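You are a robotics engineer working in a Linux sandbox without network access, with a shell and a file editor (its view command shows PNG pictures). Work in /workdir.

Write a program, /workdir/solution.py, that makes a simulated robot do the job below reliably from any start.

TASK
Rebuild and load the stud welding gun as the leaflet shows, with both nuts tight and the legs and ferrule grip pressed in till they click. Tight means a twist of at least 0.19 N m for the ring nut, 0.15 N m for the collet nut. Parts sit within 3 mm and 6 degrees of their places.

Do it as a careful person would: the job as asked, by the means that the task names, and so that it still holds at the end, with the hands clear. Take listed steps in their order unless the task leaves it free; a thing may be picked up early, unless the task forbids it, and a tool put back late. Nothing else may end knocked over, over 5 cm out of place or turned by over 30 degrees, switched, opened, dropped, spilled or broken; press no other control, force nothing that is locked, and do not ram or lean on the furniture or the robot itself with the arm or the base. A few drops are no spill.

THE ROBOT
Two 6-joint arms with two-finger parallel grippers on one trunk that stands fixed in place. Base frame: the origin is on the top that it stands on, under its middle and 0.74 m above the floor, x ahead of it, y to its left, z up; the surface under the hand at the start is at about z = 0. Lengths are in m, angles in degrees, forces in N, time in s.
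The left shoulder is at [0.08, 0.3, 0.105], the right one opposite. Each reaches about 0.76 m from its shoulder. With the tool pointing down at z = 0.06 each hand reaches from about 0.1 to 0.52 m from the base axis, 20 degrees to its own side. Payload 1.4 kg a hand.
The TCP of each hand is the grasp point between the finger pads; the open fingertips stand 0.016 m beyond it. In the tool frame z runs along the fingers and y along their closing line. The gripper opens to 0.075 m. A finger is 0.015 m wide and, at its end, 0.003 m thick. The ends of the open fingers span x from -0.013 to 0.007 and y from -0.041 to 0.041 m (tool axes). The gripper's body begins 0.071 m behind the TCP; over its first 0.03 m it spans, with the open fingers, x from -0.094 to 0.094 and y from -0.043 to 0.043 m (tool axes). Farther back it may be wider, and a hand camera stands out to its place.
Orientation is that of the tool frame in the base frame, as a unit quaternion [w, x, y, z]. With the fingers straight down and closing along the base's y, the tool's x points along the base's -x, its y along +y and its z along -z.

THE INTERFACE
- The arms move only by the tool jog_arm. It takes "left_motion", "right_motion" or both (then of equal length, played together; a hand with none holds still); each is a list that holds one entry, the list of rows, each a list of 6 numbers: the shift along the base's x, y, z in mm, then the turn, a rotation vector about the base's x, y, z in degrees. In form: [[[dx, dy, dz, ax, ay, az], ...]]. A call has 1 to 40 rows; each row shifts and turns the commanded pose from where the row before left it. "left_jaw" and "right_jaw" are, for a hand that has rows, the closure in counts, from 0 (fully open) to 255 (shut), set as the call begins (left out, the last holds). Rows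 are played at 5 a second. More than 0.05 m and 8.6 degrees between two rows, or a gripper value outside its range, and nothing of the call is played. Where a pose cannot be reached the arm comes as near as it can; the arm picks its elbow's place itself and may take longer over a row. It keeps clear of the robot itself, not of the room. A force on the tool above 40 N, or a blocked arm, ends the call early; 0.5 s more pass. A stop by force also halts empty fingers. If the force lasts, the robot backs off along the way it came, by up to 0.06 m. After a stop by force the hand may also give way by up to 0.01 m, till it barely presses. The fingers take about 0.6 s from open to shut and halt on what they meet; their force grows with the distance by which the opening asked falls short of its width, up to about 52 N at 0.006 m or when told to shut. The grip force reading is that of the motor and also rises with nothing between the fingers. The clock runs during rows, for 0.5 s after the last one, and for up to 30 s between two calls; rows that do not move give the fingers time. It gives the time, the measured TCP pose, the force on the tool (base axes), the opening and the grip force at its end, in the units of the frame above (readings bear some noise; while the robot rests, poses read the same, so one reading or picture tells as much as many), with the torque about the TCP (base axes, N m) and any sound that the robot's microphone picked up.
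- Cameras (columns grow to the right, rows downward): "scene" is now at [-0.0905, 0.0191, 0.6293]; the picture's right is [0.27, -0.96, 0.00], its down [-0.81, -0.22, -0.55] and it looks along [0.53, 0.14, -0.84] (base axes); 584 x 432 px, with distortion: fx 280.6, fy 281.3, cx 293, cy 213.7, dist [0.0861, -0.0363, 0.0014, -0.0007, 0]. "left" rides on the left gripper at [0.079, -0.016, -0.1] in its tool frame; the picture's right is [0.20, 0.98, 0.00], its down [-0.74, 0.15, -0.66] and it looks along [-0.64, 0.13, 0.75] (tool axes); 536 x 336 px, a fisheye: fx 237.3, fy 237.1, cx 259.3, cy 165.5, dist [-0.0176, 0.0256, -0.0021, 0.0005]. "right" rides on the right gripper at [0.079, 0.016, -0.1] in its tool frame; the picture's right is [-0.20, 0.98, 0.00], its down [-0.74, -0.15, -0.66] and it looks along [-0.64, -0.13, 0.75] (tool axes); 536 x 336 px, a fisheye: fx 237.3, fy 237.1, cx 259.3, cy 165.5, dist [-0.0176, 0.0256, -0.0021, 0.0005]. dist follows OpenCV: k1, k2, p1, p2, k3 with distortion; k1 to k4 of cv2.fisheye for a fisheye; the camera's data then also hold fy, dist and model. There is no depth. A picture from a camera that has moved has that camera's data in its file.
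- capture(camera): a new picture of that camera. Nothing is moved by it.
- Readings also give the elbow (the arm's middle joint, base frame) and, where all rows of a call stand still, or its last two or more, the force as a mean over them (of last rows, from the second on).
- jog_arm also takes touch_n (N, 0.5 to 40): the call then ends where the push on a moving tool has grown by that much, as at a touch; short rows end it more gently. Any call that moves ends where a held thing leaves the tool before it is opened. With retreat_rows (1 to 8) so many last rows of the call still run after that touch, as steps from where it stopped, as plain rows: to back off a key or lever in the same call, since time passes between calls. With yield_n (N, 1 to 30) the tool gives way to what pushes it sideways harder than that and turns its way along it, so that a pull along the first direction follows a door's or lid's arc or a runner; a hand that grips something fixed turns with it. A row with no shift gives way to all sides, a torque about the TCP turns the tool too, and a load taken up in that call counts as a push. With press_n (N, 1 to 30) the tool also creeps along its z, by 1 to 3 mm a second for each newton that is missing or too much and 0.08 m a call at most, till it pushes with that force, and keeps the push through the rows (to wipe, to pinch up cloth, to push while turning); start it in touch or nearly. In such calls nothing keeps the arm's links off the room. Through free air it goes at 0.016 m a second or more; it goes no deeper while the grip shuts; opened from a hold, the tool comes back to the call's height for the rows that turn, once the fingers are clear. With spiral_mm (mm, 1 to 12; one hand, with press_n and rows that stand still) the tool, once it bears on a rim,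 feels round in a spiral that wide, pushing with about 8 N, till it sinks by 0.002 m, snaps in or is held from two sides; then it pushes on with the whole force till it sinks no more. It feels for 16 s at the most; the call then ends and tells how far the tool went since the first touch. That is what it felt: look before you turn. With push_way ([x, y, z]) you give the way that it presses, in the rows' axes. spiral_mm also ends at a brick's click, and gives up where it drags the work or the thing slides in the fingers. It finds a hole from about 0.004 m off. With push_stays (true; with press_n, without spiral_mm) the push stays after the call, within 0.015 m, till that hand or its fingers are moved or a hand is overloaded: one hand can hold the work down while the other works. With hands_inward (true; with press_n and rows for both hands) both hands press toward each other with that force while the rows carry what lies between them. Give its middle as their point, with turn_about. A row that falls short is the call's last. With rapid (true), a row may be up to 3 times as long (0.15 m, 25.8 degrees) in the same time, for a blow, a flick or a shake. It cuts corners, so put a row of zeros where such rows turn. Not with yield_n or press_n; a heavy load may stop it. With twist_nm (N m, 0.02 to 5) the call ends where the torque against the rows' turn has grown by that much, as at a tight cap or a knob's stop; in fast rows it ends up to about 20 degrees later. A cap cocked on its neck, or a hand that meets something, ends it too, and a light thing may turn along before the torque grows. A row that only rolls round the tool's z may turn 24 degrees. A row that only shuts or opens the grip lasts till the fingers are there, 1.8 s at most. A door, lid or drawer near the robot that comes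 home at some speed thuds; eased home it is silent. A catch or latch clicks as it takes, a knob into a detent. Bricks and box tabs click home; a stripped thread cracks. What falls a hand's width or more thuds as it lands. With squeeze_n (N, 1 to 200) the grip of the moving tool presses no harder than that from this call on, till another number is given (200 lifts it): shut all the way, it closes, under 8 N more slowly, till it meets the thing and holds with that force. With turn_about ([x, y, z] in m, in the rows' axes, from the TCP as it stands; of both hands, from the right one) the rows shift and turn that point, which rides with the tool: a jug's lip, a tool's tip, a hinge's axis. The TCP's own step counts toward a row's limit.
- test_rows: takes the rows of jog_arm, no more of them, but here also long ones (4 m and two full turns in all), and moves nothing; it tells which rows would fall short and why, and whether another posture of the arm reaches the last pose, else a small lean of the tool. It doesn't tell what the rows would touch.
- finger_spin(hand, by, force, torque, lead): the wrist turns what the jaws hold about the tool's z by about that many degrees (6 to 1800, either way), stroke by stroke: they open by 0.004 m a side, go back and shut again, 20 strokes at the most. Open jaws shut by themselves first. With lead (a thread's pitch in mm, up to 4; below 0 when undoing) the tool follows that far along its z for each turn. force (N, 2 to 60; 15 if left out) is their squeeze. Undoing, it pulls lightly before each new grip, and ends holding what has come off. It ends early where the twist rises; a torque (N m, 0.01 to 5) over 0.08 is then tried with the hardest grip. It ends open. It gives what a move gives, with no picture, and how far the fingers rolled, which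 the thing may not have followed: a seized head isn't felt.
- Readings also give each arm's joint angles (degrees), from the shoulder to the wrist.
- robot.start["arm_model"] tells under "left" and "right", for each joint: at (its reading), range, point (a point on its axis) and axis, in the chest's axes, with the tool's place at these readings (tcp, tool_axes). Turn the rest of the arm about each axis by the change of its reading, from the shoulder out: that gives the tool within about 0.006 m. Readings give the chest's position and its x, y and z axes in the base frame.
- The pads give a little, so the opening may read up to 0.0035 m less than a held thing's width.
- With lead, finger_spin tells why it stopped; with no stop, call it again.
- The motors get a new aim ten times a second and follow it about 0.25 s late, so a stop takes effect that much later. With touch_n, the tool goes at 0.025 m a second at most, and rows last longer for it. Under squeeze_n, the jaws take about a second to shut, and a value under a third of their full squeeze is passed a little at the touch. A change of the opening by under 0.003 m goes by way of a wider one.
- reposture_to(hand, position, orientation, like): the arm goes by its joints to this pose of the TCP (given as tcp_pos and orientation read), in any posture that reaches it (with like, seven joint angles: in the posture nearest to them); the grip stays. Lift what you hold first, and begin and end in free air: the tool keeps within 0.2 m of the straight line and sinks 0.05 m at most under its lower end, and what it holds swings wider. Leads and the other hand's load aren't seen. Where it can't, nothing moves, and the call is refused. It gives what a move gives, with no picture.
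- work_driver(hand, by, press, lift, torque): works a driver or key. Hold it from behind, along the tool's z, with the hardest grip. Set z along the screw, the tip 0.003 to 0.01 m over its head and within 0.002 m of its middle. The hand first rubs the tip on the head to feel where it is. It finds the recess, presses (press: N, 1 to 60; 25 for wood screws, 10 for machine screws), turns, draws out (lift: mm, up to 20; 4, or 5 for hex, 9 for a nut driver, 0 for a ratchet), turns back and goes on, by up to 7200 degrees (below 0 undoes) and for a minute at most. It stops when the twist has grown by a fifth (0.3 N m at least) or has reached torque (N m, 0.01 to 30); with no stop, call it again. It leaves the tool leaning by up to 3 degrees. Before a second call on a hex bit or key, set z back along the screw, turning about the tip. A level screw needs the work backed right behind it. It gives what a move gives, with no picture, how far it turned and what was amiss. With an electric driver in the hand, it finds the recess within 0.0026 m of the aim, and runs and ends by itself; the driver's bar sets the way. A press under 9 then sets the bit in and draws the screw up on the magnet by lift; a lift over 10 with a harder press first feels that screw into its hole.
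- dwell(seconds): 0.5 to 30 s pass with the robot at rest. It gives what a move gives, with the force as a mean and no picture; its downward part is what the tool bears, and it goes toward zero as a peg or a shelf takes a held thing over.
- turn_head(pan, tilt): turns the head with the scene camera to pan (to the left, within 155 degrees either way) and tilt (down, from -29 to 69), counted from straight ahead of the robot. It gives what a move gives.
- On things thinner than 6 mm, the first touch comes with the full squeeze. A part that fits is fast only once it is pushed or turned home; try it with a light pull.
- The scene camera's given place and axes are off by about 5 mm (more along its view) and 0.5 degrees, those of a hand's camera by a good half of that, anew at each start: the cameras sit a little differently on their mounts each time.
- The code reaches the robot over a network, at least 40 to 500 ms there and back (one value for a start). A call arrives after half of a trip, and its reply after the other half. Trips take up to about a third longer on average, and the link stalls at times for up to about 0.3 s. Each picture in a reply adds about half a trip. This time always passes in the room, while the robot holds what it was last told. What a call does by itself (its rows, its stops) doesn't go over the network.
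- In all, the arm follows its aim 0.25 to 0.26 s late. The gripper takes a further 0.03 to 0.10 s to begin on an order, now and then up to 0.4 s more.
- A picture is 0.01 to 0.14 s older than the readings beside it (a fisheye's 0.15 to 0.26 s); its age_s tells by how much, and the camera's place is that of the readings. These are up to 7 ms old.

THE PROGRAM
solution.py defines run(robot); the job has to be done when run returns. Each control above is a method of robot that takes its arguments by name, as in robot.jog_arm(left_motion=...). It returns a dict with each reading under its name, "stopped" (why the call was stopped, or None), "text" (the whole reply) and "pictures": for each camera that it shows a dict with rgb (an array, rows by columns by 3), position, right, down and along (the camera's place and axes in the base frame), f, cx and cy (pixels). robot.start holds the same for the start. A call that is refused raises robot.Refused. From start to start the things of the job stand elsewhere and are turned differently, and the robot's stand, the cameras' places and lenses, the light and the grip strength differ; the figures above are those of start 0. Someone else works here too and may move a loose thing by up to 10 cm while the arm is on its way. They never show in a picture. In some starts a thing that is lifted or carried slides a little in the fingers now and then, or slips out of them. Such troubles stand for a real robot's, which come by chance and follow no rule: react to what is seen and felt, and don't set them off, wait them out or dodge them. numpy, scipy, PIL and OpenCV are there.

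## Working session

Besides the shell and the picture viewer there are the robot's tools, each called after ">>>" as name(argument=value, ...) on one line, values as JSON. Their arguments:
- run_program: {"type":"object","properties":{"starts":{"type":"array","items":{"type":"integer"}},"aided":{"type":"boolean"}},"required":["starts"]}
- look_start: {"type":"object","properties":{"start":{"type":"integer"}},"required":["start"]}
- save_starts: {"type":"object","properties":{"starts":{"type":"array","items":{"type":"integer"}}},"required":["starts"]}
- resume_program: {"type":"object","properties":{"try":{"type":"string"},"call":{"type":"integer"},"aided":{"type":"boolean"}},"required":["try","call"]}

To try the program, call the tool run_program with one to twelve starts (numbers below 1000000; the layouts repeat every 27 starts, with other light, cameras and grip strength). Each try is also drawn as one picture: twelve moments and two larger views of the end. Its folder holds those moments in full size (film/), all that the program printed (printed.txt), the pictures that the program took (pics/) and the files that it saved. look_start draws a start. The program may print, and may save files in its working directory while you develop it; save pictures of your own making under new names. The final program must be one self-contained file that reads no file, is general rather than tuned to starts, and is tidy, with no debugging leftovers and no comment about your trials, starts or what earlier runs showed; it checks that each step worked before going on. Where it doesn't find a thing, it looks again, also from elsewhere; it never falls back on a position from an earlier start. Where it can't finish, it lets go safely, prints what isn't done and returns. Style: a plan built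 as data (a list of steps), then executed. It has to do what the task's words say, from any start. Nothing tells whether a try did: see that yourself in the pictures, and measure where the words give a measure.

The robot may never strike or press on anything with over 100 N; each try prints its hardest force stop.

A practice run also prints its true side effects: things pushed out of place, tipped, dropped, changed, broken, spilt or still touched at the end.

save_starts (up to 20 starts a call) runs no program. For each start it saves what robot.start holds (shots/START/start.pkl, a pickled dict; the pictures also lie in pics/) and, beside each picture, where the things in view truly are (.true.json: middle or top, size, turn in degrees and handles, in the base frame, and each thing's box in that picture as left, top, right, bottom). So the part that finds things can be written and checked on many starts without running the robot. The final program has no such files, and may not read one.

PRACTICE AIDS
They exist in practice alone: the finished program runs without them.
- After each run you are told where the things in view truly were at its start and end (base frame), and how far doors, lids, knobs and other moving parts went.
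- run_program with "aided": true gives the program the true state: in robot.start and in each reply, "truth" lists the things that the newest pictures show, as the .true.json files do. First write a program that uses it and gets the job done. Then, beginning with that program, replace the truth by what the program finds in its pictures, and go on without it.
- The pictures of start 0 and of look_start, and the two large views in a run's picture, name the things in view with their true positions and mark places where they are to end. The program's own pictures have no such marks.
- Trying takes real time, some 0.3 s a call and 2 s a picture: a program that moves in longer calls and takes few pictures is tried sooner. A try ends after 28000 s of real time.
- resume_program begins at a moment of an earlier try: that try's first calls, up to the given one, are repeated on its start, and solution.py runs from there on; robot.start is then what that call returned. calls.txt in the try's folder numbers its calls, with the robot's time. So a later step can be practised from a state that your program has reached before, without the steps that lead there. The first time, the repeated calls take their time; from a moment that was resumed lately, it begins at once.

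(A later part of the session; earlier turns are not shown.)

```bash
cd /workdir && cat src/sight.py src/space.py src/world.py src/grasps.py
```

```text
from arm import *

# ---------------------------------------------------------------- measuring in pictures

FIXED = [1e-3] * 6


def upright(mm, degrees=0.0):
    """The doubt about something that is known to stand on the table."""
    return [mm, mm, 0.15, 0.1, 0.1, max(degrees, 1e-3)]


class Body(Frame):
    """A rigid thing with a known shape; it counts only once it has been found."""

    def __init__(self, belief, name, shape, T=None):
        super().__init__(belief, np.eye(4) if T is None else T, FIXED)
        self.name, self.shape, self.found = name, shape, T is not None
        corners = np.concatenate([solid.corners for solid in shape])
        self.low, self.high = corners.min(0), corners.max(0)
        self.middle, self.radius = (self.low + self.high) / 2, norm(self.high - self.low) / 2

    def put(self, T, sigma, parent=None):
        super().put(T, sigma, parent)
        self.found = True

    def distance(self, points):
        local = apply(inv(self.pose), points)
        gaps = np.linalg.norm(np.maximum(np.maximum(self.low - local, local - self.high), 0), axis=1)
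        near = np.flatnonzero(gaps < 90)
        gaps[near] = np.min([solid.distance(local[near]) for solid in self.shape], axis=0)
        return gaps


class View:
    """One picture, and the measuring of bodies by their edges in it."""

    def __init__(self, world, name, picture):
        self.world, self.name, self.picture = world, name, picture
        self.camera = world.cameras[name]
        self.hands = {side: hand_shape(side, arm.width) for side, arm in world.arms.items()}
        self.balls = np.concatenate([np.concatenate(arm_balls(arm.wrist, arm.joints)[:6])
                                     for side, arm in world.arms.items() if side != name])

    def in_front(self, body=None):
        """All shapes that may hide the body, with their poses in the camera."""
        back = inv(self.camera.pose)
        others = [other for other in self.world.bodies if other.found and other is not body]
        if body is not None:
            middle = apply(back @ body.pose, body.middle)
            ray, reach = unit(middle), norm(middle) + body.radius

            def crosses(other):
                centre = apply(back @ other.pose, other.middle)
                return norm(centre - ray * np.clip(centre @ ray, 0, reach)) < other.radius + body.radius

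            others = filter(crosses, others)
        return ([(other.shape, back @ other.pose) for other in others]
                + [(shape, back @ self.world.arms[side].pose) for side, shape in self.hands.items()]
                + [([Balls(self.balls)], back)])

    def fit(self, shape, predicted, doubt, covers):
        """The pose near the predicted one that lays the shape on the picture's edges."""
        outline = Outline(self.picture, shape, predicted, covers)
        if len(outline) < 12:
            return None
        T, flow = predicted, outline.flow(predicted)
        if np.einsum("nij,jk,nik->", flow, doubt, flow) / len(outline) > 1:
            T = predicted @ twist(outline.search(predicted, doubt)[0])
        for i, blur in enumerate((1.5, 1.2, 1.0, 0.8, 0.8)):
            if i % 2 == 0 and T is not predicted:
                outline = Outline(self.picture, shape, T, covers)
                if len(outline) < 12:
                    return None
            weights, values, trust = outline.equations(T, blur)
            values = values + weights @ untwist(inv(predicted) @ T)
            error = doubt @ weights.T @ np.linalg.solve(weights @ doubt @ weights.T + np.eye(6), values)
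            T = predicted @ twist(error)
        return Fit(T, weights, values, trust, outline)

    def find(self, body, extra=0):
        T = self.world.belief.relative(self.camera, body)[0]
        return self.fit(body.shape, T, self.world.belief.doubt(self.camera, body) + extra, self.in_front(body))

    def measure(self, body, least=0.42):
        """Sharpens the belief with the body's edges; tells whether it was seen where expected."""
        fit = self.find(body) if body.found else None
        if fit is None or fit.trust < least:
            return False
        self.world.belief.fuse(self.camera, body, fit.weights, fit.values)
        return True

    def measure_fingers(self):
        belief, wrist = self.world.belief, self.camera.parent
        fit = self.fit(self.hands[self.name], inv(self.camera.local), belief.doubt(self.camera, wrist), [])
        if fit is not None and fit.trust > 0.3:
            belief.fuse(self.camera, wrist, fit.weights, fit.values)


@dataclass
class Fit:
    pose: np.ndarray
    weights: np.ndarray
    values: np.ndarray
    trust: float
    outline: Outline


def arm_balls(wrist, q, tool_balls=None):
    """For each link, and for the tool, its balls in the base frame at joint angles (..., 6)."""
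    poses = link_poses(wrist.side, q + wrist.offsets[:6])
    groups = []
    for i, balls in enumerate([*LINK_BALLS, *([] if tool_balls is None else [tool_balls])]):
        balls, T = np.asarray(balls, float), poses[..., i, :, :]
        centres = balls[:, :3] @ np.swapaxes(T[..., :3, :3], -1, -2) + T[..., None, :3, 3] + wrist.offsets[6:]
        groups.append(np.concatenate([centres, np.broadcast_to(balls[:, 3:], centres.shape[:-1] + (1,))], -1))
    return groups
from sight import *

# ---------------------------------------------------------------- keeping clear


def ball_gaps(a, b):
    """The smallest gap between the balls a (n, i, 4) and b (n or 1, j, 4)."""
    squares = ((a[..., :3] ** 2).sum(-1)[:, :, None] + (b[..., :3] ** 2).sum(-1)[:, None]
               - 2 * a[..., :3] @ np.swapaxes(b[..., :3], 1, 2))
    return (np.sqrt(squares.clip(0)) - a[:, :, None, 3] - b[:, None, :, 3]).min((1, 2))


def load_balls(body, T):
    """Balls that enclose a body held at T in the tool."""
    size = body.high - body.low
    axis = int(size.argmax())
    radius = np.sort(size)[1] / 2
    steps = np.linspace(radius * 0.6, size[axis] - radius * 0.6, int(size[axis] / radius)) - size[axis] / 2
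    centres = body.middle + steps[:, None] * np.eye(3)[axis]
    return np.column_stack([apply(T, centres), np.full(len(steps), radius * 1.1)])


class Space:
    """The room that one arm has, with its fingers open so wide and a load in them."""

    BULK = 9
    KEEP_OUT = box((-48, 48), (-106, 106), (0, 55))

    def __init__(self, world, arm, width, load=None, ignore=(), alone=False):
        self.arm = arm
        self.tool = hand_balls(arm.side, width)
        if load is not None:
            self.tool = np.vstack([self.tool, load_balls(*load)])
        self.bodies = [body for body in world.bodies
                       if body.found and body not in ignore and not isinstance(body.parent, Wrist)]
        other = world.other(arm)
        groups = arm_balls(other.wrist, other.joints, hand_balls(other.side, other.width))
        self.other = np.concatenate(groups[:1] if alone else [*groups[:6], groups[6][:25]])[None]
        self.tips = None if alone else np.append(other.pose[:3, 3], 25 + other.width / 2)[None, None]

    def gaps(self, q):
        """For joint angles (n, 6): the gap of the fingers and load, that of all else, and the lowest height."""
        groups = arm_balls(self.arm.wrist, np.nan_to_num(q), self.tool)
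        balls = np.concatenate(groups[1:], 1)
        flat = balls.reshape(-1, 4)
        near = (np.min([body.distance(flat[:, :3]) for body in self.bodies], 0) - flat[:, 3]).reshape(len(q), -1)
        fine = slice(balls.shape[1] - len(self.tool) + self.BULK, None)
        hand = np.concatenate(groups[3:], 1)
        heights = hand[..., 2] - hand[..., 3]
        bulk = hand[:, :hand.shape[1] - len(self.tool) + self.BULK]
        feet = np.min([self.KEEP_OUT.distance(bulk[..., :3].reshape(-1, 3) - SHOULDER[side] * [1, 1, 0])
                       for side in SIDES], 0).reshape(len(q), -1) - bulk[..., 3]
        rest = [near[:, :fine.start].min(1), heights[:, :bulk.shape[1]].min(1), feet.min(1) + 10,
                ball_gaps(hand, np.concatenate(groups[:2], 1)) + 8, ball_gaps(balls, self.other) - (15 if self.tips is None else 42),
                joint_room(self.arm.side, q) * 8]
        if self.tips is not None:
            rest.append(ball_gaps(balls, self.tips) - 25)
        return near[:, fine].min(1), np.min(rest, 0), heights.min(1)

    def room(self, q, floor=45):
        """The gap on the way: that to anything, or to what may stand unseen on the table."""
        fine, rest, lowest = self.gaps(q)
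        return np.minimum(np.minimum(fine, rest), lowest - floor)

    def path(self, goal, wanted):
        """Joint angles that lead from where the arm is to the goal, or None."""
        ends = np.array([self.arm.joints, goal])
        scale = np.array([1.0, 1, 1, 0.6, 0.45, 0.25])
        spare = self.room(ends) - 2

        def free(a, b):
            q = np.array(between(a, b, 1.6 / scale))
            away = np.linalg.norm((q[:, None] - ends) * scale, axis=2)
            needed = np.minimum(wanted, (spare + 0.7 * away).min(1))
            return all((self.room(q[i]) >= needed[i]).all() for i in (slice(len(q) // 2 % 5, None, 5), slice(None)))

        def grow(tree, target):
            nodes, parents = tree
            i = int(np.linalg.norm((np.array(nodes) - target) * scale, axis=1).argmin())
            for q in between(nodes[i], target, 14 / scale):
                if not free(nodes[i], q):
                    return None
                nodes.append(q)
                parents.append(i)
                i = len(nodes) - 1
            return i

        def branch(tree, i):
            return [tree[0][i]] + (branch(tree, tree[1][i]) if i else [])

        if free(*ends):
            return list(ends)
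        rng = np.random.default_rng(1)
        trees = ([ends[0]], [0]), ([ends[1]], [0])
        for turn in range(600):
            a, b = trees[turn % 2], trees[1 - turn % 2]
            share = rng.uniform()
            target = share * ends[0] + (1 - share) * ends[1] + rng.normal(size=6) * (10 + turn / 15) * [1, 1, 1, 1, .5, .5]
            size = len(a[0])
            grow(a, target.clip(*LIMITS[self.arm.side]))
            met = grow(b, a[0][-1]) if len(a[0]) > size else None
            if met is not None:
                way = branch(a, len(a[0]) - 1)[::-1] + branch(b, met)[1:]
                return self.shortened(way[::-1] if turn % 2 else way, free)
        return None

    @staticmethod
    def shortened(way, free):
        short = [0]
        while short[-1] < len(way) - 1:
            short.append(next(j for j in range(len(way) - 1, short[-1], -1)
                              if j == short[-1] + 1 or free(way[short[-1]], way[j])))
        return [way[i] for i in short]


def paced(side, corners):
    """Rows of joint angles along a path's legs, slower where each leg begins and ends."""
    rows = []
    for a, b in zip(corners, corners[1:]):
        poses = forward(side, np.linspace(a, b, 9))
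        length = np.linalg.norm(np.diff(poses[:, :3, 3], axis=0), axis=1).sum()
        turn = sum(norm(rotvec(inv(A) @ B)) for A, B in zip(poses, poses[1:]))
        t = np.array(between(0.0, 1.0, 1 / max(length / 26, turn / 5.5, np.abs(b - a).max() / 6, 2)))
        rows += list(a + (b - a) * (t - 0.11 * np.sin(2 * np.pi * t))[:, None])
    return rows
from space import *

# ---------------------------------------------------------------- the bench and what stands on it


@dataclass
class Kind:
    """A kind of part. It is held across width, with the fingertips at one of tips over its foot."""
    shape: list
    height: float
    width: float
    tips: tuple
    squeeze: float = 45
    period: float = 0


KINDS = {
    "plunge spring": Kind(SPRING, 22, 17.3, (12,), 25),
    "gun piston": Kind(PISTON, 58, 17.6, (36,), period=90),
    "ring nut": Kind(RING_NUT, 16, 47, (3,)),
    "dust bellows": Kind(BELLOWS, 21, 29.5, (5,), 25),
    "stud collet": Kind(COLLET, 38, 11.4, (21,), 35),
    "collet nut": Kind(COLLET_NUT, 16, 26, (3,)),
    "long weld stud": Kind(STUD, 50, 7.2, (26,)),
    "first gun leg": Kind(LEG, 118, 9.6, (36, 62, 84)),
    "second gun leg": Kind(LEG, 118, 9.6, (36, 62, 84)),
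    "foot plate": Kind(FOOT_PLATE, 11, 39.3, (1.8,), period=180),
    "ferrule grip": Kind(GRIP, 20, 30, (12.3,)),
    "ceramic ferrule": Kind(FERRULE, 16, 16.6, (7.5,), 20),
}
IN_RACK = {"long weld stud": (0, 0, 4), "first gun leg": (0, -50, 4), "second gun leg": (0, -100, 4)}


class Part(Body):
    def __init__(self, belief, name):
        self.kind = KINDS[name]
        super().__init__(belief, name, self.kind.shape)
        self.seat = None

    def seat_at(self, T, gun):
        self.seat = T
        self.put(T, FIXED, gun)

    def sway(self):
        """Allows for the play that a fitted part has."""
        self.put(self.seat, [0.7, 0.7, 0.3, 0.8, 0.8, 1], self.parent)


class World:
    def __init__(self, robot):
        self.belief = Belief()
        self.rig = Rig(robot, self.belief)
        self.arms = self.rig.arms
        pictures = {name: Picture(data) for name, data in robot.start["pictures"].items()}
        self.cameras = {"scene": Frame(self.belief, pictures["scene"].given, [4, 4, 6, 0.45, 0.45, 0.45])}
        for side, arm in self.arms.items():
            mount = inv(read_pose(robot.start, side)) @ pictures[side].given
            self.cameras[side] = Frame(self.belief, mount, [2, 2, 3.5, 0.3, 0.3, 0.3], arm.wrist)
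        self.gun, self.rack, self.leaflet, self.wall = (
            Body(self.belief, *entry) for entry in
            (("gun body", GUN), ("rack", RACK), ("leaflet", LEAFLET), ("wall", BACK_WALL)))
        self.parts = {name: Part(self.belief, name) for name in KINDS}
        own = [Body(self.belief, "mast", MAST, np.eye(4))]
        own += [Body(self.belief, "arm foot", ARM_FOOT, pose(SHOULDER[side] * [1, 1, 0])) for side in SIDES]
        self.fixtures = [self.gun, self.rack, self.leaflet, self.wall, *own]
        self.bodies = [*self.fixtures, *self.parts.values()]
        self.first_views = {name: View(self, name, picture) for name, picture in pictures.items()}
        for side in SIDES:
            self.first_views[side].measure_fingers()

    def other(self, arm):
        return self.arms[SIDES[arm.side == "left"]]

    def look(self, camera):
        """Takes a picture and finds the camera's true place from the fixtures that it shows."""
        view = View(self, camera, self.rig.picture(camera))
        if camera in SIDES:
            view.measure_fingers()
        for fixture in sorted((self.gun, self.rack), key=lambda body: norm(body.position - view.camera.position)):
            view.measure(fixture)
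        return view
from world import *

# ---------------------------------------------------------------- choosing how to hold a part

APPROACH = 22


def holding(tip, yaw, pitch):
    """The tool's pose in the frame of a part whose foot lies tip below the fingertips."""
    R = pointing(yaw, pitch)
    on_axis = R @ (1 + 2.5 * np.clip(pitch / 22, -1, 1), 0, 15.6 - max(pitch - 30, 0) * 0.12)
    lowest = min((R @ (x, 0, 15.6))[2] for x in (-4.5, 7.5))
    return pose((-on_axis[0], -on_axis[1], tip - lowest), R)


def grasps_of(kind):
    """The poses of the tool in a part's frame that may hold it, and what each costs."""
    yaws = {0: [0], 90: np.arange(0, 90, 15), 180: np.arange(-30, 31, 10)}[kind.period]
    found = [(holding(tip, yaw, pitch), 4 * i + (yaw / 25) ** 2 * (kind.period == 180))
             for i, tip in enumerate(kind.tips) for yaw in yaws for pitch in range(0, 61, 5)]
    return tuple(np.array(column) for column in zip(*found))


def spins(kind, T):
    """The poses that are the same as T for a part of this kind."""
    return np.array([T @ pose(R=rot_z(a)) for a in np.arange(0, 360, kind.period or 10)])


def posture_costs(space, tools, rise, spare=1):
    """What it costs to have the hand anywhere from each tool pose to rise above it."""
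    side = space.arm.side
    columns = tools.reshape(-1, 1, 4, 4).repeat(4, 1)
    columns[..., 2, 3] += np.linspace(0, rise, 4)
    q = space.arm.wrist.joints_for(columns)
    across, along = columns[:, 0, :3, 1], columns[:, 0, :3, 2]
    ahead = np.cross(across, UP)
    pitch = np.arctan2((along * ahead).sum(1), -along[:, 2]) / RAD
    yaw = np.arccos((unit(ahead) * unit((columns[:, 0, :3, 3] - SHOULDER[side]) * [1, 1, 0])).sum(1).clip(-1, 1)) / RAD
    stretch = np.nan_to_num(-q[..., 2].min(1) - 35).clip(0)
    room = joint_room(side, q).min(1)
    costs = (((pitch - 10) / 20) ** 2 + (yaw / 45) ** 2 + (across[:, 2] / 0.15) ** 2 + (stretch / 8) ** 2
             + ((9 - room).clip(0) / 2.2) ** 2)
    costs[(room < spare) | (stretch > 31) | (costs > 45)] = np.inf
    reached = np.flatnonzero(np.isfinite(costs))
    for start in range(0, len(reached), 60):
        i = reached[start:start + 60]
        fine, rest, lowest = (gap.reshape(-1, 4).min(1) for gap in space.gaps(q[i].reshape(-1, 6)))
        clear = (fine > 0.5) & (rest > 5) & (lowest > 0)
        costs[i] += np.where(clear, 20 / (fine + 2).clip(1) + 120 / (rest + 2).clip(1), np.inf)
    return costs.reshape(tools.shape[:-2])


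@dataclass
class Place:
    """A pose of a part in a frame (None is the table), and the straight way down to it."""
    frame: Body
    local: np.ndarray
    rise: float

    @property
    def pose(self):
        return self.local if self.frame is None else self.frame.pose @ self.local


def hold_costs(world, part, arm, place, grasps, opening):
    """For each grasp the cost of holding the part at the place, and the best of its equal poses there."""
    space = Space(world, arm, part.kind.width + opening, ignore=[part], alone=True)
    poses = spins(part.kind, place.pose)
    costs = posture_costs(space, poses[:, None] @ grasps, place.rise)
    return costs.min(0), poses[costs.argmin(0)]


@dataclass
class Move:
    """One carry of a part: with which arm, from which pose of the tool to which, and to what place."""
    cost: float
    arm: Arm
    tool: np.ndarray
    end: np.ndarray
    place: Place


def headroom(part, tool):
    """How far the fingertips have to rise from a grasp to be over the part."""
    top = apply(part.pose, np.concatenate([solid.corners for solid in part.shape]))[:, 2].max()
    return top - apply(tool, (1.5, 0, 15.6))[2] + 3


def next_move(world, part, seat, stops):
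    """The first move of the best route to the seat: straight there, or by way of one of the stops."""
    grasps, base = grasps_of(part.kind)

    def options(place, opening):
        return {arm: hold_costs(world, part, arm, place, grasps, opening) for arm in world.arms.values()}

    def carry(here, there, place):
        moves = []
        for arm, (costs, poses) in here.items():
            total = costs + there[arm][0] + base
            best = int(total.argmin())
            moves.append(Move(total[best], arm, poses[best] @ grasps[best], there[arm][1][best] @ grasps[best], place))
        return min(moves, key=lambda move: move.cost)

    rise = headroom(part, part.pose @ grasps[0]) + APPROACH
    start, end = options(Place(None, part.pose, rise), 12), options(seat, 7)
    best = carry(start, end, seat)
    for stop in stops() if best.cost > 32 else ():
        between_moves = options(stop, 12)
        move = carry(start, between_moves, stop)
        move.cost += carry(between_moves, end, seat).cost + 8
        best = min(best, move, key=lambda move: move.cost)
    if not np.isfinite(best.cost):
        raise Trouble(f"no arm can bring the {part.name} to its place")
    return best
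```

```bash
cd /workdir && cat src/handling.py src/fitting.py src/screwing.py src/plan.py
```

```text
from grasps import *

# ---------------------------------------------------------------- getting there and looking

SIGHT_LINE = rot_y(-27) @ UP


def travel(world, arm, goal, width=None):
    """Takes the arm, with its load, clear of everything to a true pose of the tool."""
    q = arm.joints_along([goal])[0]
    load = None if arm.load is None else (arm.load, arm.load.local)
    space = Space(world, arm, max(arm.width, width or 0), load)
    unsure = np.sqrt(np.trace(world.belief.doubt(None, arm.wrist)[:3, :3]))
    way = space.path(q, 22 + unsure) or space.path(q, 10 + unsure / 2)
    if way is None:
        raise Trouble(f"no free way for the {arm.side} arm")
    options = {} if width is None else dict(width=width, squeeze_n=200)
    if not arm.follow(paced(arm.side, way), **options):
        raise Trouble(f"the {arm.side} arm was stopped on its way")


def outline_balls(arm, q):
    """For joint angles (n, 6) the balls that enclose the arm down to its fingertips."""
    hand = np.vstack([hand_balls(arm.side, 40)[:Space.BULK], (-10, 0, -40, 45), (0, 0, -5, 35)])
    return np.concatenate(arm_balls(arm.wrist, np.nan_to_num(q), hand), 1)


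def viewpoints(world, arm, target, pitches, distances):
    """Poses of the tool whose camera has the target just clear of the fingertips, and their costs."""
    mount = world.cameras[arm.side].local[:3, 3]
    turns = [pointing(yaw, pitch) for yaw in range(0, 360, 12) for pitch in pitches]
    tools = np.array([pose(target - R @ (far * SIGHT_LINE + mount), R) for R in turns for far in distances])
    space = Space(world, arm, arm.FULL_WIDTH, alone=True)
    costs = posture_costs(space, tools, 0)
    tools, costs = tools[np.isfinite(costs)], costs[np.isfinite(costs)]
    q = arm.wrist.joints_for(tools)
    eyes = tools[:, :3, :3] @ mount + tools[:, :3, 3]
    screens = [(body.shape, shifted(body.pose, -target)) for body in world.fixtures if body.found]
    costs += 30 * hidden(eyes - target, screens) + np.abs(q - arm.joints).max(1) / 40
    return tools, costs + (30 - space.room(q)).clip(0) / 2


def stand_by(world, arm, busy):
    """Puts the arm where its camera sees the gun from the side, clear of the other hand's poses busy."""
    tools, costs = viewpoints(world, arm, apply(world.gun.pose, 165 * UP), (10, 25, 40), (270, 330, 400))
    other = world.other(arm)
    stops = other.wrist.joints_for(np.array(busy))
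    way = np.concatenate([np.linspace(a, b, 4) for a, b in zip([other.joints, *stops], stops)])[1:]
    gaps = ball_gaps(outline_balls(arm, arm.wrist.joints_for(tools)), outline_balls(other, way).reshape(1, -1, 4))
    sight = unit((world.gun.position - tools[:, :3, 3]) * [1, 1, 0])
    costs += (85 - gaps).clip(0) / 2 + 8 * (sight @ np.cross(busy[-1][:3, 1], UP)) ** 2
    costs += np.linalg.norm(tools[:, :2, 3] - world.gun.position[:2], axis=1) / 40
    best = tools[costs.argmin()]
    if norm(best[:3, 3] - arm.pose[:3, 3]) > 15:
        travel(world, arm, best, arm.FULL_WIDTH)


# ---------------------------------------------------------------- taking and leaving parts


def contact(part):
    """In the frame of a held part: the middle of the pads, with z up the part and y across the pads."""
    tool = inv(part.local)
    across = unit(tool[:3, 1] * [1, 1, 0])
    height = np.clip(apply(tool, (1.5, 0, 10))[2], 0, part.kind.height)
    return pose(height * UP, np.column_stack([np.cross(across, UP), across, UP]))


def centre_in_fingers(part):
    """Takes in that flat pads hold a round part midway between them, with its axis along their faces."""
    at, axis = apply(part.local, contact(part)[:3, 3]), part.local[:3, 2]
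    centred = shifted(turned(part.local, np.cross(axis, axis * [1, 0, 1]) / RAD, at), [0, -at[1], 0])
    part.tie(part.parent, centred, [1e3, 0.15, 1e3, 0.3, 1e3, 1e3], contact(part))


def check_width(arm, part):
    if not -4 < arm.width - part.kind.width < 2.5:
        raise Trouble(f"the {part.name} is not between the fingers")


def close_on(arm, part, force):
    arm.grip(force)
    check_width(arm, part)
    part.ride(arm.wrist)
    arm.load = part
    part.loosen([0.4, 3, 0.4, 2, 1.0, 1.5], contact(part))
    centre_in_fingers(part)


def check_hold(view, part):
    """Measures a held part, allowing for its having slid in the fingers."""
    belief, slid = view.world.belief, spread([2.5, 0.05, 2.5, 0.1, 6, 3], contact(part))
    fit = view.find(part, slid)
    if fit is None or fit.trust < 0.4:
        raise Trouble(f"the {part.name} is not seen in the fingers")
    expected = fit.weights @ belief.doubt(view.camera, part) @ fit.weights.T + np.eye(6)
    if fit.values @ np.linalg.solve(expected, fit.values) > 20:
        part.loosen([2.5, 0.05, 2.5, 0.1, 6, 3], contact(part))
    belief.fuse(view.camera, part, fit.weights, fit.values)


def take(world, part, move):
    arm, grasp = move.arm, inv(part.pose) @ move.tool
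    clear = headroom(part, move.tool)

    def over(height):
        return shifted(part.pose @ grasp, height * UP)

    travel(world, arm, over(clear + APPROACH), part.kind.width + 12)
    if not world.look(arm.side).measure(part):
        raise Trouble(f"the {part.name} is not where it was")
    far_off = norm(over(0)[:2, 3] - arm.pose[:2, 3]) > 4
    arm.glide(over(clear + 4), 6)
    if far_off:
        world.look(arm.side).measure(part)
    arm.settle(over(clear + 4), 1.8, tries=2)
    arm.glide(over(1), 4)
    world.look(arm.side).measure(part)
    arm.settle(over(0), 0.8, tries=3)
    close_on(arm, part, part.kind.squeeze)
    arm.glide(shifted(arm.pose, 30 * UP), 5)
    check_width(arm, part)
    check_hold(world.look(arm.side), part)


def let_go(arm, part, support):
    arm.relax()
    part.ride(support)
    arm.load = None
    arm.open_to(part.kind.width + 7)


def back_off(arm, distance):
    """Draws the open fingers away in their own plane, as steeply as the arm can."""
    back = np.cross(UP, arm.pose[:3, 1])
    for slope in np.arange(0, 80, 15) * RAD:
        goal = shifted(arm.pose, distance * (np.cos(slope) * UP + np.sin(slope) * back))
        if joint_room(arm.side, arm.wrist.joints_for(goal)) > 1:
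            break
    arm.glide(goal, 6)
from handling import *

# ---------------------------------------------------------------- fitting a part into the gun


@dataclass
class Gate:
    """The height of a part's foot where it has to go into (way 1) or over (way -1) other parts, or the gun."""
    height: float
    way: int
    hosts: tuple


def into(height, *hosts):
    return Gate(height, 1, hosts)


def over(height, *hosts):
    return Gate(height, -1, hosts)


@dataclass
class Fitting:
    """A part goes down through its gates to rest (mm over the table) at (0, y) of the gun."""
    name: str
    rest: float
    gates: list
    y: float = 0
    yaw: float = 0
    click: bool = False
    drop: float = 0

    def place(self, world):
        height = self.rest + self.drop
        return Place(world.gun, pose((0, self.y, height), rot_z(self.yaw)), self.gates[0].height - height + 14)

    def do(self, world):
        part = world.parts[self.name]
        place = self.place(world)
        move = next_move(world, part, place, lambda: [])
        stand_by(world, world.other(move.arm), [move.tool, move.end])
        take(world, part, move)
        Insertion(world, part, self).run()


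class Insertion:
    """Guides a held part through its gates, watched by the cameras of both hands."""

    def __init__(self, world, part, fitting):
        self.world, self.part, self.fitting = world, part, fitting
        self.arm = world.arms[part.parent.side]
        costs, poses = hold_costs(world, part, self.arm, fitting.place(world), inv(part.local)[None], 7)
        if not np.isfinite(costs[0]):
            raise Trouble(f"the {part.name} cannot be brought to its place as it is held")
        self.yaw = bearing((inv(world.gun.pose) @ poses[0])[:, 0])
        self.gate = fitting.gates[0]

    @property
    def hosts(self):
        return [self.world.parts[name] for name in self.gate.hosts]

    @property
    def height(self):
        return apply(inv(self.world.gun.pose), self.part.position)[2]

    def tool(self, height, aside=(0, 0, 0), tilt=(0, 0, 0)):
        """The tool's pose that puts the part's foot so high on the axis of the gate."""
        gun = self.world.gun.pose
        axes = [inv(gun) @ host.pose for host in self.hosts] or [pose((0, self.fitting.y, 0))]
        points = np.array([T[:3, 3] + T[:3, 2] * (self.gate.height - T[2, 3]) / T[2, 2] for T in axes])
        yaw = self.yaw + (wrap(bearing(points[0] - points[1]) - self.yaw, 180) if len(points) == 2 else 0)
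        goal = shifted(gun @ pose((*points.mean(0)[:2], height), rot_z(yaw)), aside)
        return turned(goal, tilt, goal[:3, 3]) @ inv(self.part.local)

    def inspect(self, disturbed=True):
        check_width(self.arm, self.part)
        if disturbed:
            self.part.loosen([0.4, 0.05, 0.4, 0.1, 1.5, 0.7], contact(self.part))
            for host in self.hosts:
                host.sway()
        for arm in self.arm, self.world.other(self.arm):
            view = self.world.look(arm.side)
            if arm is self.arm:
                check_hold(view, self.part)
            else:
                view.measure(self.part)
            for host in self.hosts:
                view.measure(host)

    def move_to(self, height, force=0.0, mm=2.0):
        push = self.arm.give(-force * UP, point=self.part.position)
        self.arm.glide(self.tool(height), mm, 2, push=push, free=False)

    def go_straight(self):
        if self.height > self.gate.height + 12:
            self.move_to(self.gate.height + 4, mm=4)
        self.move_to(self.gate.height - 4)

    def go_slanted(self, side):
        """Tips the part so that the rims overlap, drags it till they catch, and stands it up."""
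        arm, level = self.arm, self.gate.height
        way = side * unit((self.part if self.part.kind.period == 180 else arm).pose[:3, 1] * [1, 1, 0])
        tilt = 5.5 * self.gate.way * np.cross(UP, way)
        arm.glide(self.tool(level + 4, -1.5 * way, tilt), 3, 3)
        arm.settle(self.tool(level + 4, -1.5 * way, tilt), 0.7, self.part.local[:3, 3], tries=2)
        arm.glide(self.tool(level - 1, -1.5 * way, tilt), 2, free=False)
        centred = arm.joints_along([self.tool(level - 1, tilt=tilt)])[0] + arm.bias
        arm.play([centred + arm.give(drag * way - 2.2 * UP, point=self.part.position)
                  for drag in np.linspace(0, 1.5, 7)])
        self.move_to(level - 5, 2)

    def enter(self, gate):
        self.gate = gate
        self.go_straight()
        for attempt in range(6):
            print("   gate", gate.height, attempt, "height %.1f" % self.height, self.miss())
            if self.height > gate.height - 2.5:
                self.move_to(gate.height - 3, 2.5)
                print("    push", "height %.1f" % self.height, self.miss())
            if self.height < gate.height - 2.5:
                return
            self.move_to(gate.height + 6, mm=3)
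            self.inspect()
            self.go_slanted((-1) ** attempt)
        raise Trouble(f"the {self.part.name} does not go in")

    def miss(self):
        return untwist(inv(self.tool(self.height) @ self.part.local) @ self.part.pose)

    def press_home(self):
        for force in (4, 7, 11, 15, 20):
            if "snap" not in self.world.rig.heard:
                self.move_to(self.fitting.rest - 1, force)
                print("   press", force, "height %.1f" % self.height, self.miss())
        if "snap" not in self.world.rig.heard:
            raise Trouble(f"the {self.part.name} did not click")

    def run(self):
        world, arm, part, fitting = self.world, self.arm, self.part, self.fitting
        travel(world, arm, self.tool(self.gate.height + 16))
        world.rig.heard.clear()
        self.inspect()
        print("   hover", "height %.1f" % self.height, self.miss())
        arm.glide(self.tool(self.gate.height + 6), 3)
        self.inspect(disturbed=False)
        arm.settle(self.tool(self.gate.height + 4), 0.5, part.local[:3, 3], tries=2)
        print("   lined", "height %.1f" % self.height, self.miss())
        for gate in fitting.gates:
            self.enter(gate)
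        self.move_to(fitting.rest + fitting.drop, 0 if fitting.drop else 2, mm=3)
        print("   down", "height %.1f" % self.height, self.miss())
        if fitting.click:
            self.press_home()
        clear = headroom(part, arm.pose)
        let_go(arm, part, world.gun)
        back_off(arm, max(clear + 5, 25))
        part.seat_at(pose((0, fitting.y, fitting.rest), rot_z(self.yaw)), world.gun)
from fitting import *

# ---------------------------------------------------------------- tightening a nut


@dataclass
class Tightening:
    """A nut is screwed down to rest (mm over the table), till it bears a twist (N m) well above needed."""
    name: str
    rest: float
    pitch: float
    needed: float

    def do(self, world):
        Strokes(world, world.parts[self.name], self).run()


class Strokes:
    """Turns a nut clockwise about the gun's axis, with a new grip for each stroke."""

    YAWS = np.arange(-270, 271, 6)
    PUSH = 2.5

    def __init__(self, world, nut, tightening):
        self.world, self.nut, self.tightening = world, nut, tightening
        self.arm, self.slant, self.first, self.last = self.widest_stroke()
        self.yaw, self.turned, self.start = self.first, 0.0, nut.seat[2, 3]

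    def widest_stroke(self):
        found = []
        for arm in self.world.arms.values():
            space = Space(self.world, arm, self.nut.kind.width + 10, ignore=[self.nut], alone=True)
            for slant in range(0, 41, 5):
                tools = np.array([self.tool(yaw, slant, self.tightening.rest) for yaw in self.YAWS])
                free = np.isfinite(posture_costs(space, tools, 6, spare=3))
                ends = np.flatnonzero(np.diff(np.concatenate([[0], free, [0]]))).reshape(-1, 2)
                away = norm(arm.pose[:3, 3] - self.nut.position)
                found += [(min(6 * (b - a), 220) - slant - away / 8, arm, slant, self.YAWS[b - 1], self.YAWS[a])
                          for a, b in ends if b - a > 5]
        if not found:
            raise Trouble(f"no arm has room to turn the {self.nut.name}")
        return max(found, key=lambda stroke: stroke[0])[1:]

    def height(self, turned):
        return max(self.start - turned / 360 * self.tightening.pitch, self.tightening.rest)

    def tool(self, yaw, slant, height):
        return self.world.gun.pose @ pose(height * UP) @ holding(self.nut.kind.tips[0], yaw, slant)

    def arc(self, to, step):
        """Joint angles that swing the hand round the axis from its present yaw."""
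        return self.arm.joints_along([self.tool(yaw, self.slant, self.height(self.turned + max(self.yaw - yaw, 0)))
                                      for yaw in between(self.yaw, to, step)])

    def read_yaw(self):
        yaw = bearing(np.cross((inv(self.world.gun.pose) @ self.arm.pose)[:3, 1], UP))
        return self.yaw + wrap(yaw - self.yaw)

    def turn(self, to, step, **options):
        """Turns the gripped nut; tells whether it went without a stop."""
        push = self.arm.give(-self.PUSH * UP, point=self.nut.position)
        done = self.arm.follow(self.arc(to, step), push=push, free=False, **options)
        before, self.yaw = self.yaw, (self.yaw + to) / 2
        self.yaw = self.read_yaw()
        self.turned += before - self.yaw
        return done

    def grip(self):
        self.world.look(self.arm.side)
        self.arm.settle(self.tool(self.yaw, self.slant, self.height(self.turned)), 1.0, tries=2)
        self.arm.grip(200)
        check_width(self.arm, self.nut)

    def release(self):
        self.arm.relax()
        self.arm.open_to(self.nut.kind.width + 10)

    def regrip(self):
        self.release()
        if not self.arm.follow(self.arc(self.first, 7.5)):
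            raise Trouble(f"the hand was stopped beside the {self.nut.name}")
        self.yaw = self.first
        self.grip()

    def wrench(self):
        """Leads the hand by a few degrees at a time, which bounds the twist; tells whether the nut is tight."""
        for nudge in range(14):
            if self.yaw < self.last + 6:
                self.regrip()
            self.turn(self.yaw - 5, 2.5, rest=2)
            twist_read = self.world.rig.reply[self.arm.side + "_ft_torque"][2]
            print("   nudge", round(self.turned), twist_read)
            if twist_read > 2 * self.tightening.needed + 0.05:
                return True
            if nudge > 0 and twist_read < 0.15:
                break
        return False

    def run(self):
        world, arm, nut, tightening = self.world, self.arm, self.nut, self.tightening
        busy = [self.tool(yaw, self.slant, self.start) for yaw in np.linspace(self.first, self.last, 4)]
        stand_by(world, world.other(arm), busy)
        clear = max(headroom(nut, busy[0]) + 8, 20)
        travel(world, arm, shifted(busy[0], clear * UP), nut.kind.width + 10)
        world.look(arm.side)
        arm.glide(busy[0], 4)
        self.grip()
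        expected = (self.start - tightening.rest) / tightening.pitch * 360
        while self.turned < 2 * expected:
            if self.yaw < self.last + 12:
                self.regrip()
            stopped = not self.turn(self.last, 6, twist_nm=tightening.needed + 0.1)
            print("   stroke", arm.side, self.slant, self.first, self.last, round(self.turned), stopped)
            if stopped and self.wrench():
                break
        else:
            raise Trouble(f"the {nut.name} does not get tight")
        self.release()
        back_off(arm, 25)
        nut.seat_at(pose(tightening.rest * UP), world.gun)
from screwing import *

LEGS = ("first gun leg", "second gun leg")
PLAN = [
    Fitting("plunge spring", 90, [into(125)], drop=24),
    Fitting("gun piston", 112, [into(125)]),
    Fitting("ring nut", 119.7, [over(170, "gun piston"), over(159, "gun piston"), over(125)]),
    Tightening("ring nut", 115, 1.6, 0.19),
    Fitting("dust bellows", 131, [over(170, "gun piston"), over(159, "gun piston")]),
    Fitting("stud collet", 154, [into(170, "gun piston")]),
    Fitting("collet nut", 161.3, [over(192, "stud collet"), over(179, "stud collet"), over(170, "stud collet")]),
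    Tightening("collet nut", 158, 1.1, 0.15),
    Fitting("long weld stud", 173, [into(192, "stud collet")]),
    Fitting("first gun leg", 90, [into(114)], y=LEG_SPAN, click=True),
    Fitting("second gun leg", 90, [into(114)], y=-LEG_SPAN, click=True),
    Fitting("foot plate", 194, [over(223, *LEGS), over(208, *LEGS)], yaw=90),
    Fitting("ferrule grip", 194.5, [over(223, "long weld stud"), over(213, "foot plate"), into(205, "foot plate")], click=True),
    Fitting("ceramic ferrule", 205, [over(223, "long weld stud"), into(214.5, "ferrule grip")], drop=3),
]
```

```bash
cd /workdir && cat tmp/harness.py tmp/devworld.py tmp/sum.py tmp/show.py tmp/cmp.py; cat py; ls runs | tail -30
```

```text
import sys,pickle,traceback,time,os
sys.path[:0]=['/workdir','/workdir/src','/workdir/tmp']
from devworld import *
import sight
np.set_printoptions(precision=2,suppress=True,linewidth=170)
LOG=[];STATE=dict(calls=0,tag='',truth=None,t=0)
class Spy:
    def __init__(s,robot): s._r=robot;s.Refused=robot.Refused;s.start=robot.start;STATE['truth']=robot.start.get('truth')
    def __getattr__(s,k):
        def f(**kw):
            STATE['calls']+=1;r=getattr(s._r,k)(**kw)
            if r.get('truth'): STATE['truth']=r['truth']
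            STATE['t']=r.get('time_s',STATE['t'])
            extra={k:v for k,v in r.items() if not any(x in k for x in ('tcp_pos','orientation','_force','mean force','torque','_width','joint angles','elbow','chest','head pan','time_s','text','pictures','truth','stopped','joints allow','stops so far','taken','pictures taken'))}
            if extra or r.get('stopped'): print('  !',STATE['calls'],k,r.get('stopped') or '',extra)
            return r
        return f
def hook(View):
    _init=View.__init__;_fit=View.fit;_find=View.find
    def init(s,world,name,picture):
        _init(s,world,name,picture)
        s.rec=dict(rgb=picture.rgb,data=(picture.given,picture.f,picture.c,picture.k,picture.fisheye),cam=name,tag=STATE['tag'],call=STATE['calls'],fits=[],t=STATE['t'],truth=STATE['truth'],
            joints={k:a.joints for k,a in world.arms.items()},width={k:a.width for k,a in world.arms.items()},view=s);LOG.append(s.rec)
        if len(LOG)>1: freeze(LOG[-2])
    def fit(s,shape,predicted,doubt,covers):
        f=_fit(s,shape,predicted,doubt,covers)
        if f is not None: s.rec['fits'].append((getattr(s,'who','fingers'),f.trust,f.outline.project(f.pose)[0],untwist(inv(predicted)@f.pose),f.pose))
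        s.who='fingers';freeze(s.rec,True);return f
    def find(s,body,*a,**k): s.who=body.name;return _find(s,body,*a,**k)
    View.__init__,View.fit,View.find=init,fit,find
def freeze(rec,keep=False):
    v=rec.get('view')
    if v is None: return
    if keep or 'camT' not in rec:
        rec['camT']=v.camera.pose;rec['mount']=v.camera.local;rec['poses']={b.name:b.pose for b in v.world.bodies if b.found};rec['wrists']={k:a.pose for k,a in v.world.arms.items()}
        rec['parents']={b.name:getattr(b.parent,'side',getattr(b.parent,'name',None)) for b in v.world.bodies if b.found}
hook(sight.View)
MOVES=[]
_follow=Arm.follow
def follow(s,path,push=0,free=True,**o):
    q0,a0,path=s.joints,s.aim,np.array(path);b,f=s.bias.copy(),s.friction.copy();r=_follow(s,path,push,free,**o)
    MOVES.append(dict(side=s.side,q0=q0,a0=a0,path=path,q1=s.joints,a1=s.aim,push=push,free=free,done=r,bias=b,friction=f,tag=STATE['tag'],call=STATE['calls'],width=s.width));return r
Arm.follow=follow
def layout(robot):
    T=truths(robot.start['truth']);L=pickle.load(open('/workdir/tmp/layouts.pkl','rb'))
    return min(L.values(),key=lambda l:sum(norm(l[k][:2,3]-T[k][:2,3]) for k in T if k in l and 'leg' not in k))
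def seeded(robot):
    w=World(Spy(robot));seed(w,layout(robot))
    for v in w.first_views.values():
        for b in (w.gun,w.rack): v.measure(b)
    return w
def truths(things):
    T={}
    for t in things:
        n=t['name']
        if n in T: n+='2'
        T[n]=pose([t['centre'][0]*1000,t['centre'][1]*1000,t['foot_top_z'][0]*1000],rot_z(t['yaw']))
    return T
def told(name):
    return [(t['centre'],t['foot_top_z'],t['tilt'],t['yaw']) for t in STATE['truth'] or [] if t['name'] in name]
def checkpoint(w,name,extra=None):
    r=w.rig.robot;w.rig.robot=None;fv=w.first_views;w.first_views=None;rep=w.rig.reply;w.rig.reply={k:v for k,v in rep.items() if k!='pictures'}
    pickle.dump((w,STATE['calls'],extra),open(f'cp_{name}.pkl','wb'));w.rig.robot=r;w.first_views=fv;print('== checkpoint',name,'call',STATE['calls'],'t',STATE['t'])
def restore(robot,path):
    w,STATE['calls'],extra=pickle.load(open(path,'rb'));w.rig.robot=Spy(robot);return w,extra
def guarded(f):
    def run(robot):
        t=time.time()
        try: f(robot)
        except Exception: print(traceback.format_exc()[-1200:])
        for r in LOG: freeze(r);r.pop('view',None)
        pickle.dump(MOVES,open('moves.pkl','wb'));pickle.dump(LOG,open('log.pkl','wb'));print('real %.0f s cpu %.0f s'%(time.time()-t,time.process_time()))
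    return run
def tag(t): STATE['tag']=t
from plan import *
import dev
NAMES={'first gun leg':'gun leg','second gun leg':'gun leg2'}
class Fake:
    Refused=ValueError
    def __init__(s,start): s.start=start
def seed(w,T,noise=2):
    rng=np.random.default_rng(0);n=lambda T,a=1:T@twist(np.r_[rng.normal(size=2)*noise,0,0,0,rng.normal()*a*(noise>0)])
    w.gun.put(n(T['gun'],.5),upright(4,1.5));w.rack.put(n(T['rack'],.5),upright(4,1.5));w.leaflet.put(T['leaflet'],upright(4,1));w.wall.put(T['gun']@pose([447,0,0]),FIXED)
    for name,b in w.parts.items():
        if name in IN_RACK: b.put(pose(IN_RACK[name]),[.5,.5,.3,1,1,1e-3],w.rack)
        else:
            if name in T: b.put(n(T[name],2),upright(4,5 if KINDS[name].period else 0))
import sys,glob,re
for d in sorted(glob.glob('/workdir/runs/%s*'%sys.argv[1])):
    t=open(d+'/printed.txt').read();print('=====',d.split('/')[-1])
    for blk in t.split('>> ')[1:]:
        ls=blk.strip().split('\n');o=[]
        for l in ls[1:]:
            m=re.match(r'\s+gate (\S+) (\d) height (\S+)',l)
            if m: o.append('%s:%s'%(m[1],m[3]) if m[2]=='0' else '/'+m[3])
            elif re.match(r'\s+(push|down|press)',l): o.append(l.split()[0][0]+(l.split()[1] if 'press' in l else '')+'='+l.split('height ')[1].split()[0])
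            elif 'stroke' in l: o.append('s'+l.split()[-2]+'!'*('True' in l))
            elif 'nudge' in l: o.append(l.split()[-1])
            elif 'told' in l: o.append(l.strip()[5:])
            elif 'hover' in l or 'lined' in l or 'torque grew' in l: pass
            else: o.append('\n      '+l.strip()[:230])
        print(ls[0][:34].ljust(34),' '.join(o))
import sys
from dev import *
def pic(r):
    p=Picture.__new__(Picture);p.rgb=r['rgb'];p.fisheye=r['data'][4];return p
def full(r):
    g,f,c,k,fe=r['data'];return Picture(dict(right=g[:3,0],down=g[:3,1],along=g[:3,2],position=g[:3,3]/1000,rgb=r['rgb'],f=f[0],fy=f[1],cx=c[0],cy=c[1],dist=k[:5 if not fe else 4],model='fisheye' if fe else None))
def show(L,idx,cols=3,half=(100,75),out=600,dots=True,centre=None,path='/workdir/tmp/a.png'):
    ims=[]
    for i in idx:
        r=L[i];pts=[f[2] for f in r['fits'] if f[0]!='fingers'] if dots else []
        if r['cam']=='scene': im=overlay(pic(r),pts,centre=(292,216),half=(292,292*half[1]/half[0]),out=out,gain=1.3)
        else: im=overlay(pic(r),pts,centre=centre or (268,135),half=half,out=out,gain=1.3)
        ims.append(im)
    sheet(ims,cols,path,labels=['%d %s %s'%(i,L[i]['cam'],L[i]['tag']) for i in idx])
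def table(L,idx=None):
    for i in idx or range(len(L)):
        r=L[i];print(i,r['cam'],r['tag'],r['call'],' '.join('%s:%.2f%s'%(f[0].split()[-1][:6],f[1],np.round(f[3],1).tolist() if f[0]!='fingers' and '-v' in sys.argv else '') for f in r['fits']))
if __name__=='__main__':
    a=[x for x in sys.argv[1:] if x[0]!='-'];run=glob.glob('/workdir/runs/%s*'%a[0])[0] if a and a[0]!='last' else None;L=load(run)
    idx=[j for x in a[1:] for j in (range(int(x.split(':')[0]),min(len(L),int(x.split(':')[1]))) if ':' in x else [int(x)])]
    if '-t' in sys.argv or not idx: table(L,idx)
    if idx: show(L,idx,dots='-n' not in sys.argv,**(dict(half=(260,165),out=620,centre=(260,166)) if '-w' in sys.argv else {}))
from dev import *
L=load(glob.glob('/workdir/runs/%s*'%sys.argv[1])[0]);name=sys.argv[2];H={'leg':118}
for i,r in enumerate(L):
    for k in r['poses']:
        if name in k and r['truth'] and r['parents'][k] in ('left','right'):
            T=r['poses'][k];ts=[t for t in r['truth'] if t['name'] in k]
            if not ts: continue
            from world import KINDS
            c=apply(T,[0,0,KINDS[k].height/2]);t=min(ts,key=lambda t:norm(np.array(t['centre'])*1000-c))
            g=r['poses']['gun body']
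            print(i,r['cam'],r['call'],'belief centre',c.round(1),'gun',g[:3,3].round(1),'true',np.array(t['centre'])*1000,'err',(c-np.array(t['centre'])*1000).round(1),'lean %.1f'%lean(T),t['tilt'],' '.join('%s:%.2f'%(f[0].split()[-1][:6],f[1]) for f in r['fits']))
#!/bin/bash
PYTHONPATH=$PYTHONPATH:/workdir:/workdir/src:/workdir/tmp exec python3 "$@"
013_start14
014_start14
015_start14
016_start14
017_start14
018_start14
019_start14
020_start14
021_start14
022_start14
023_start14
024_start1
024_start16
024_start6
025_start1
026_start1
026_start25
026_start6
027_start1
027_start16
027_start25
027_start6
028_start1
028_start12
028_start16
028_start21
028_start25
028_start3
028_start6
028_start9
```

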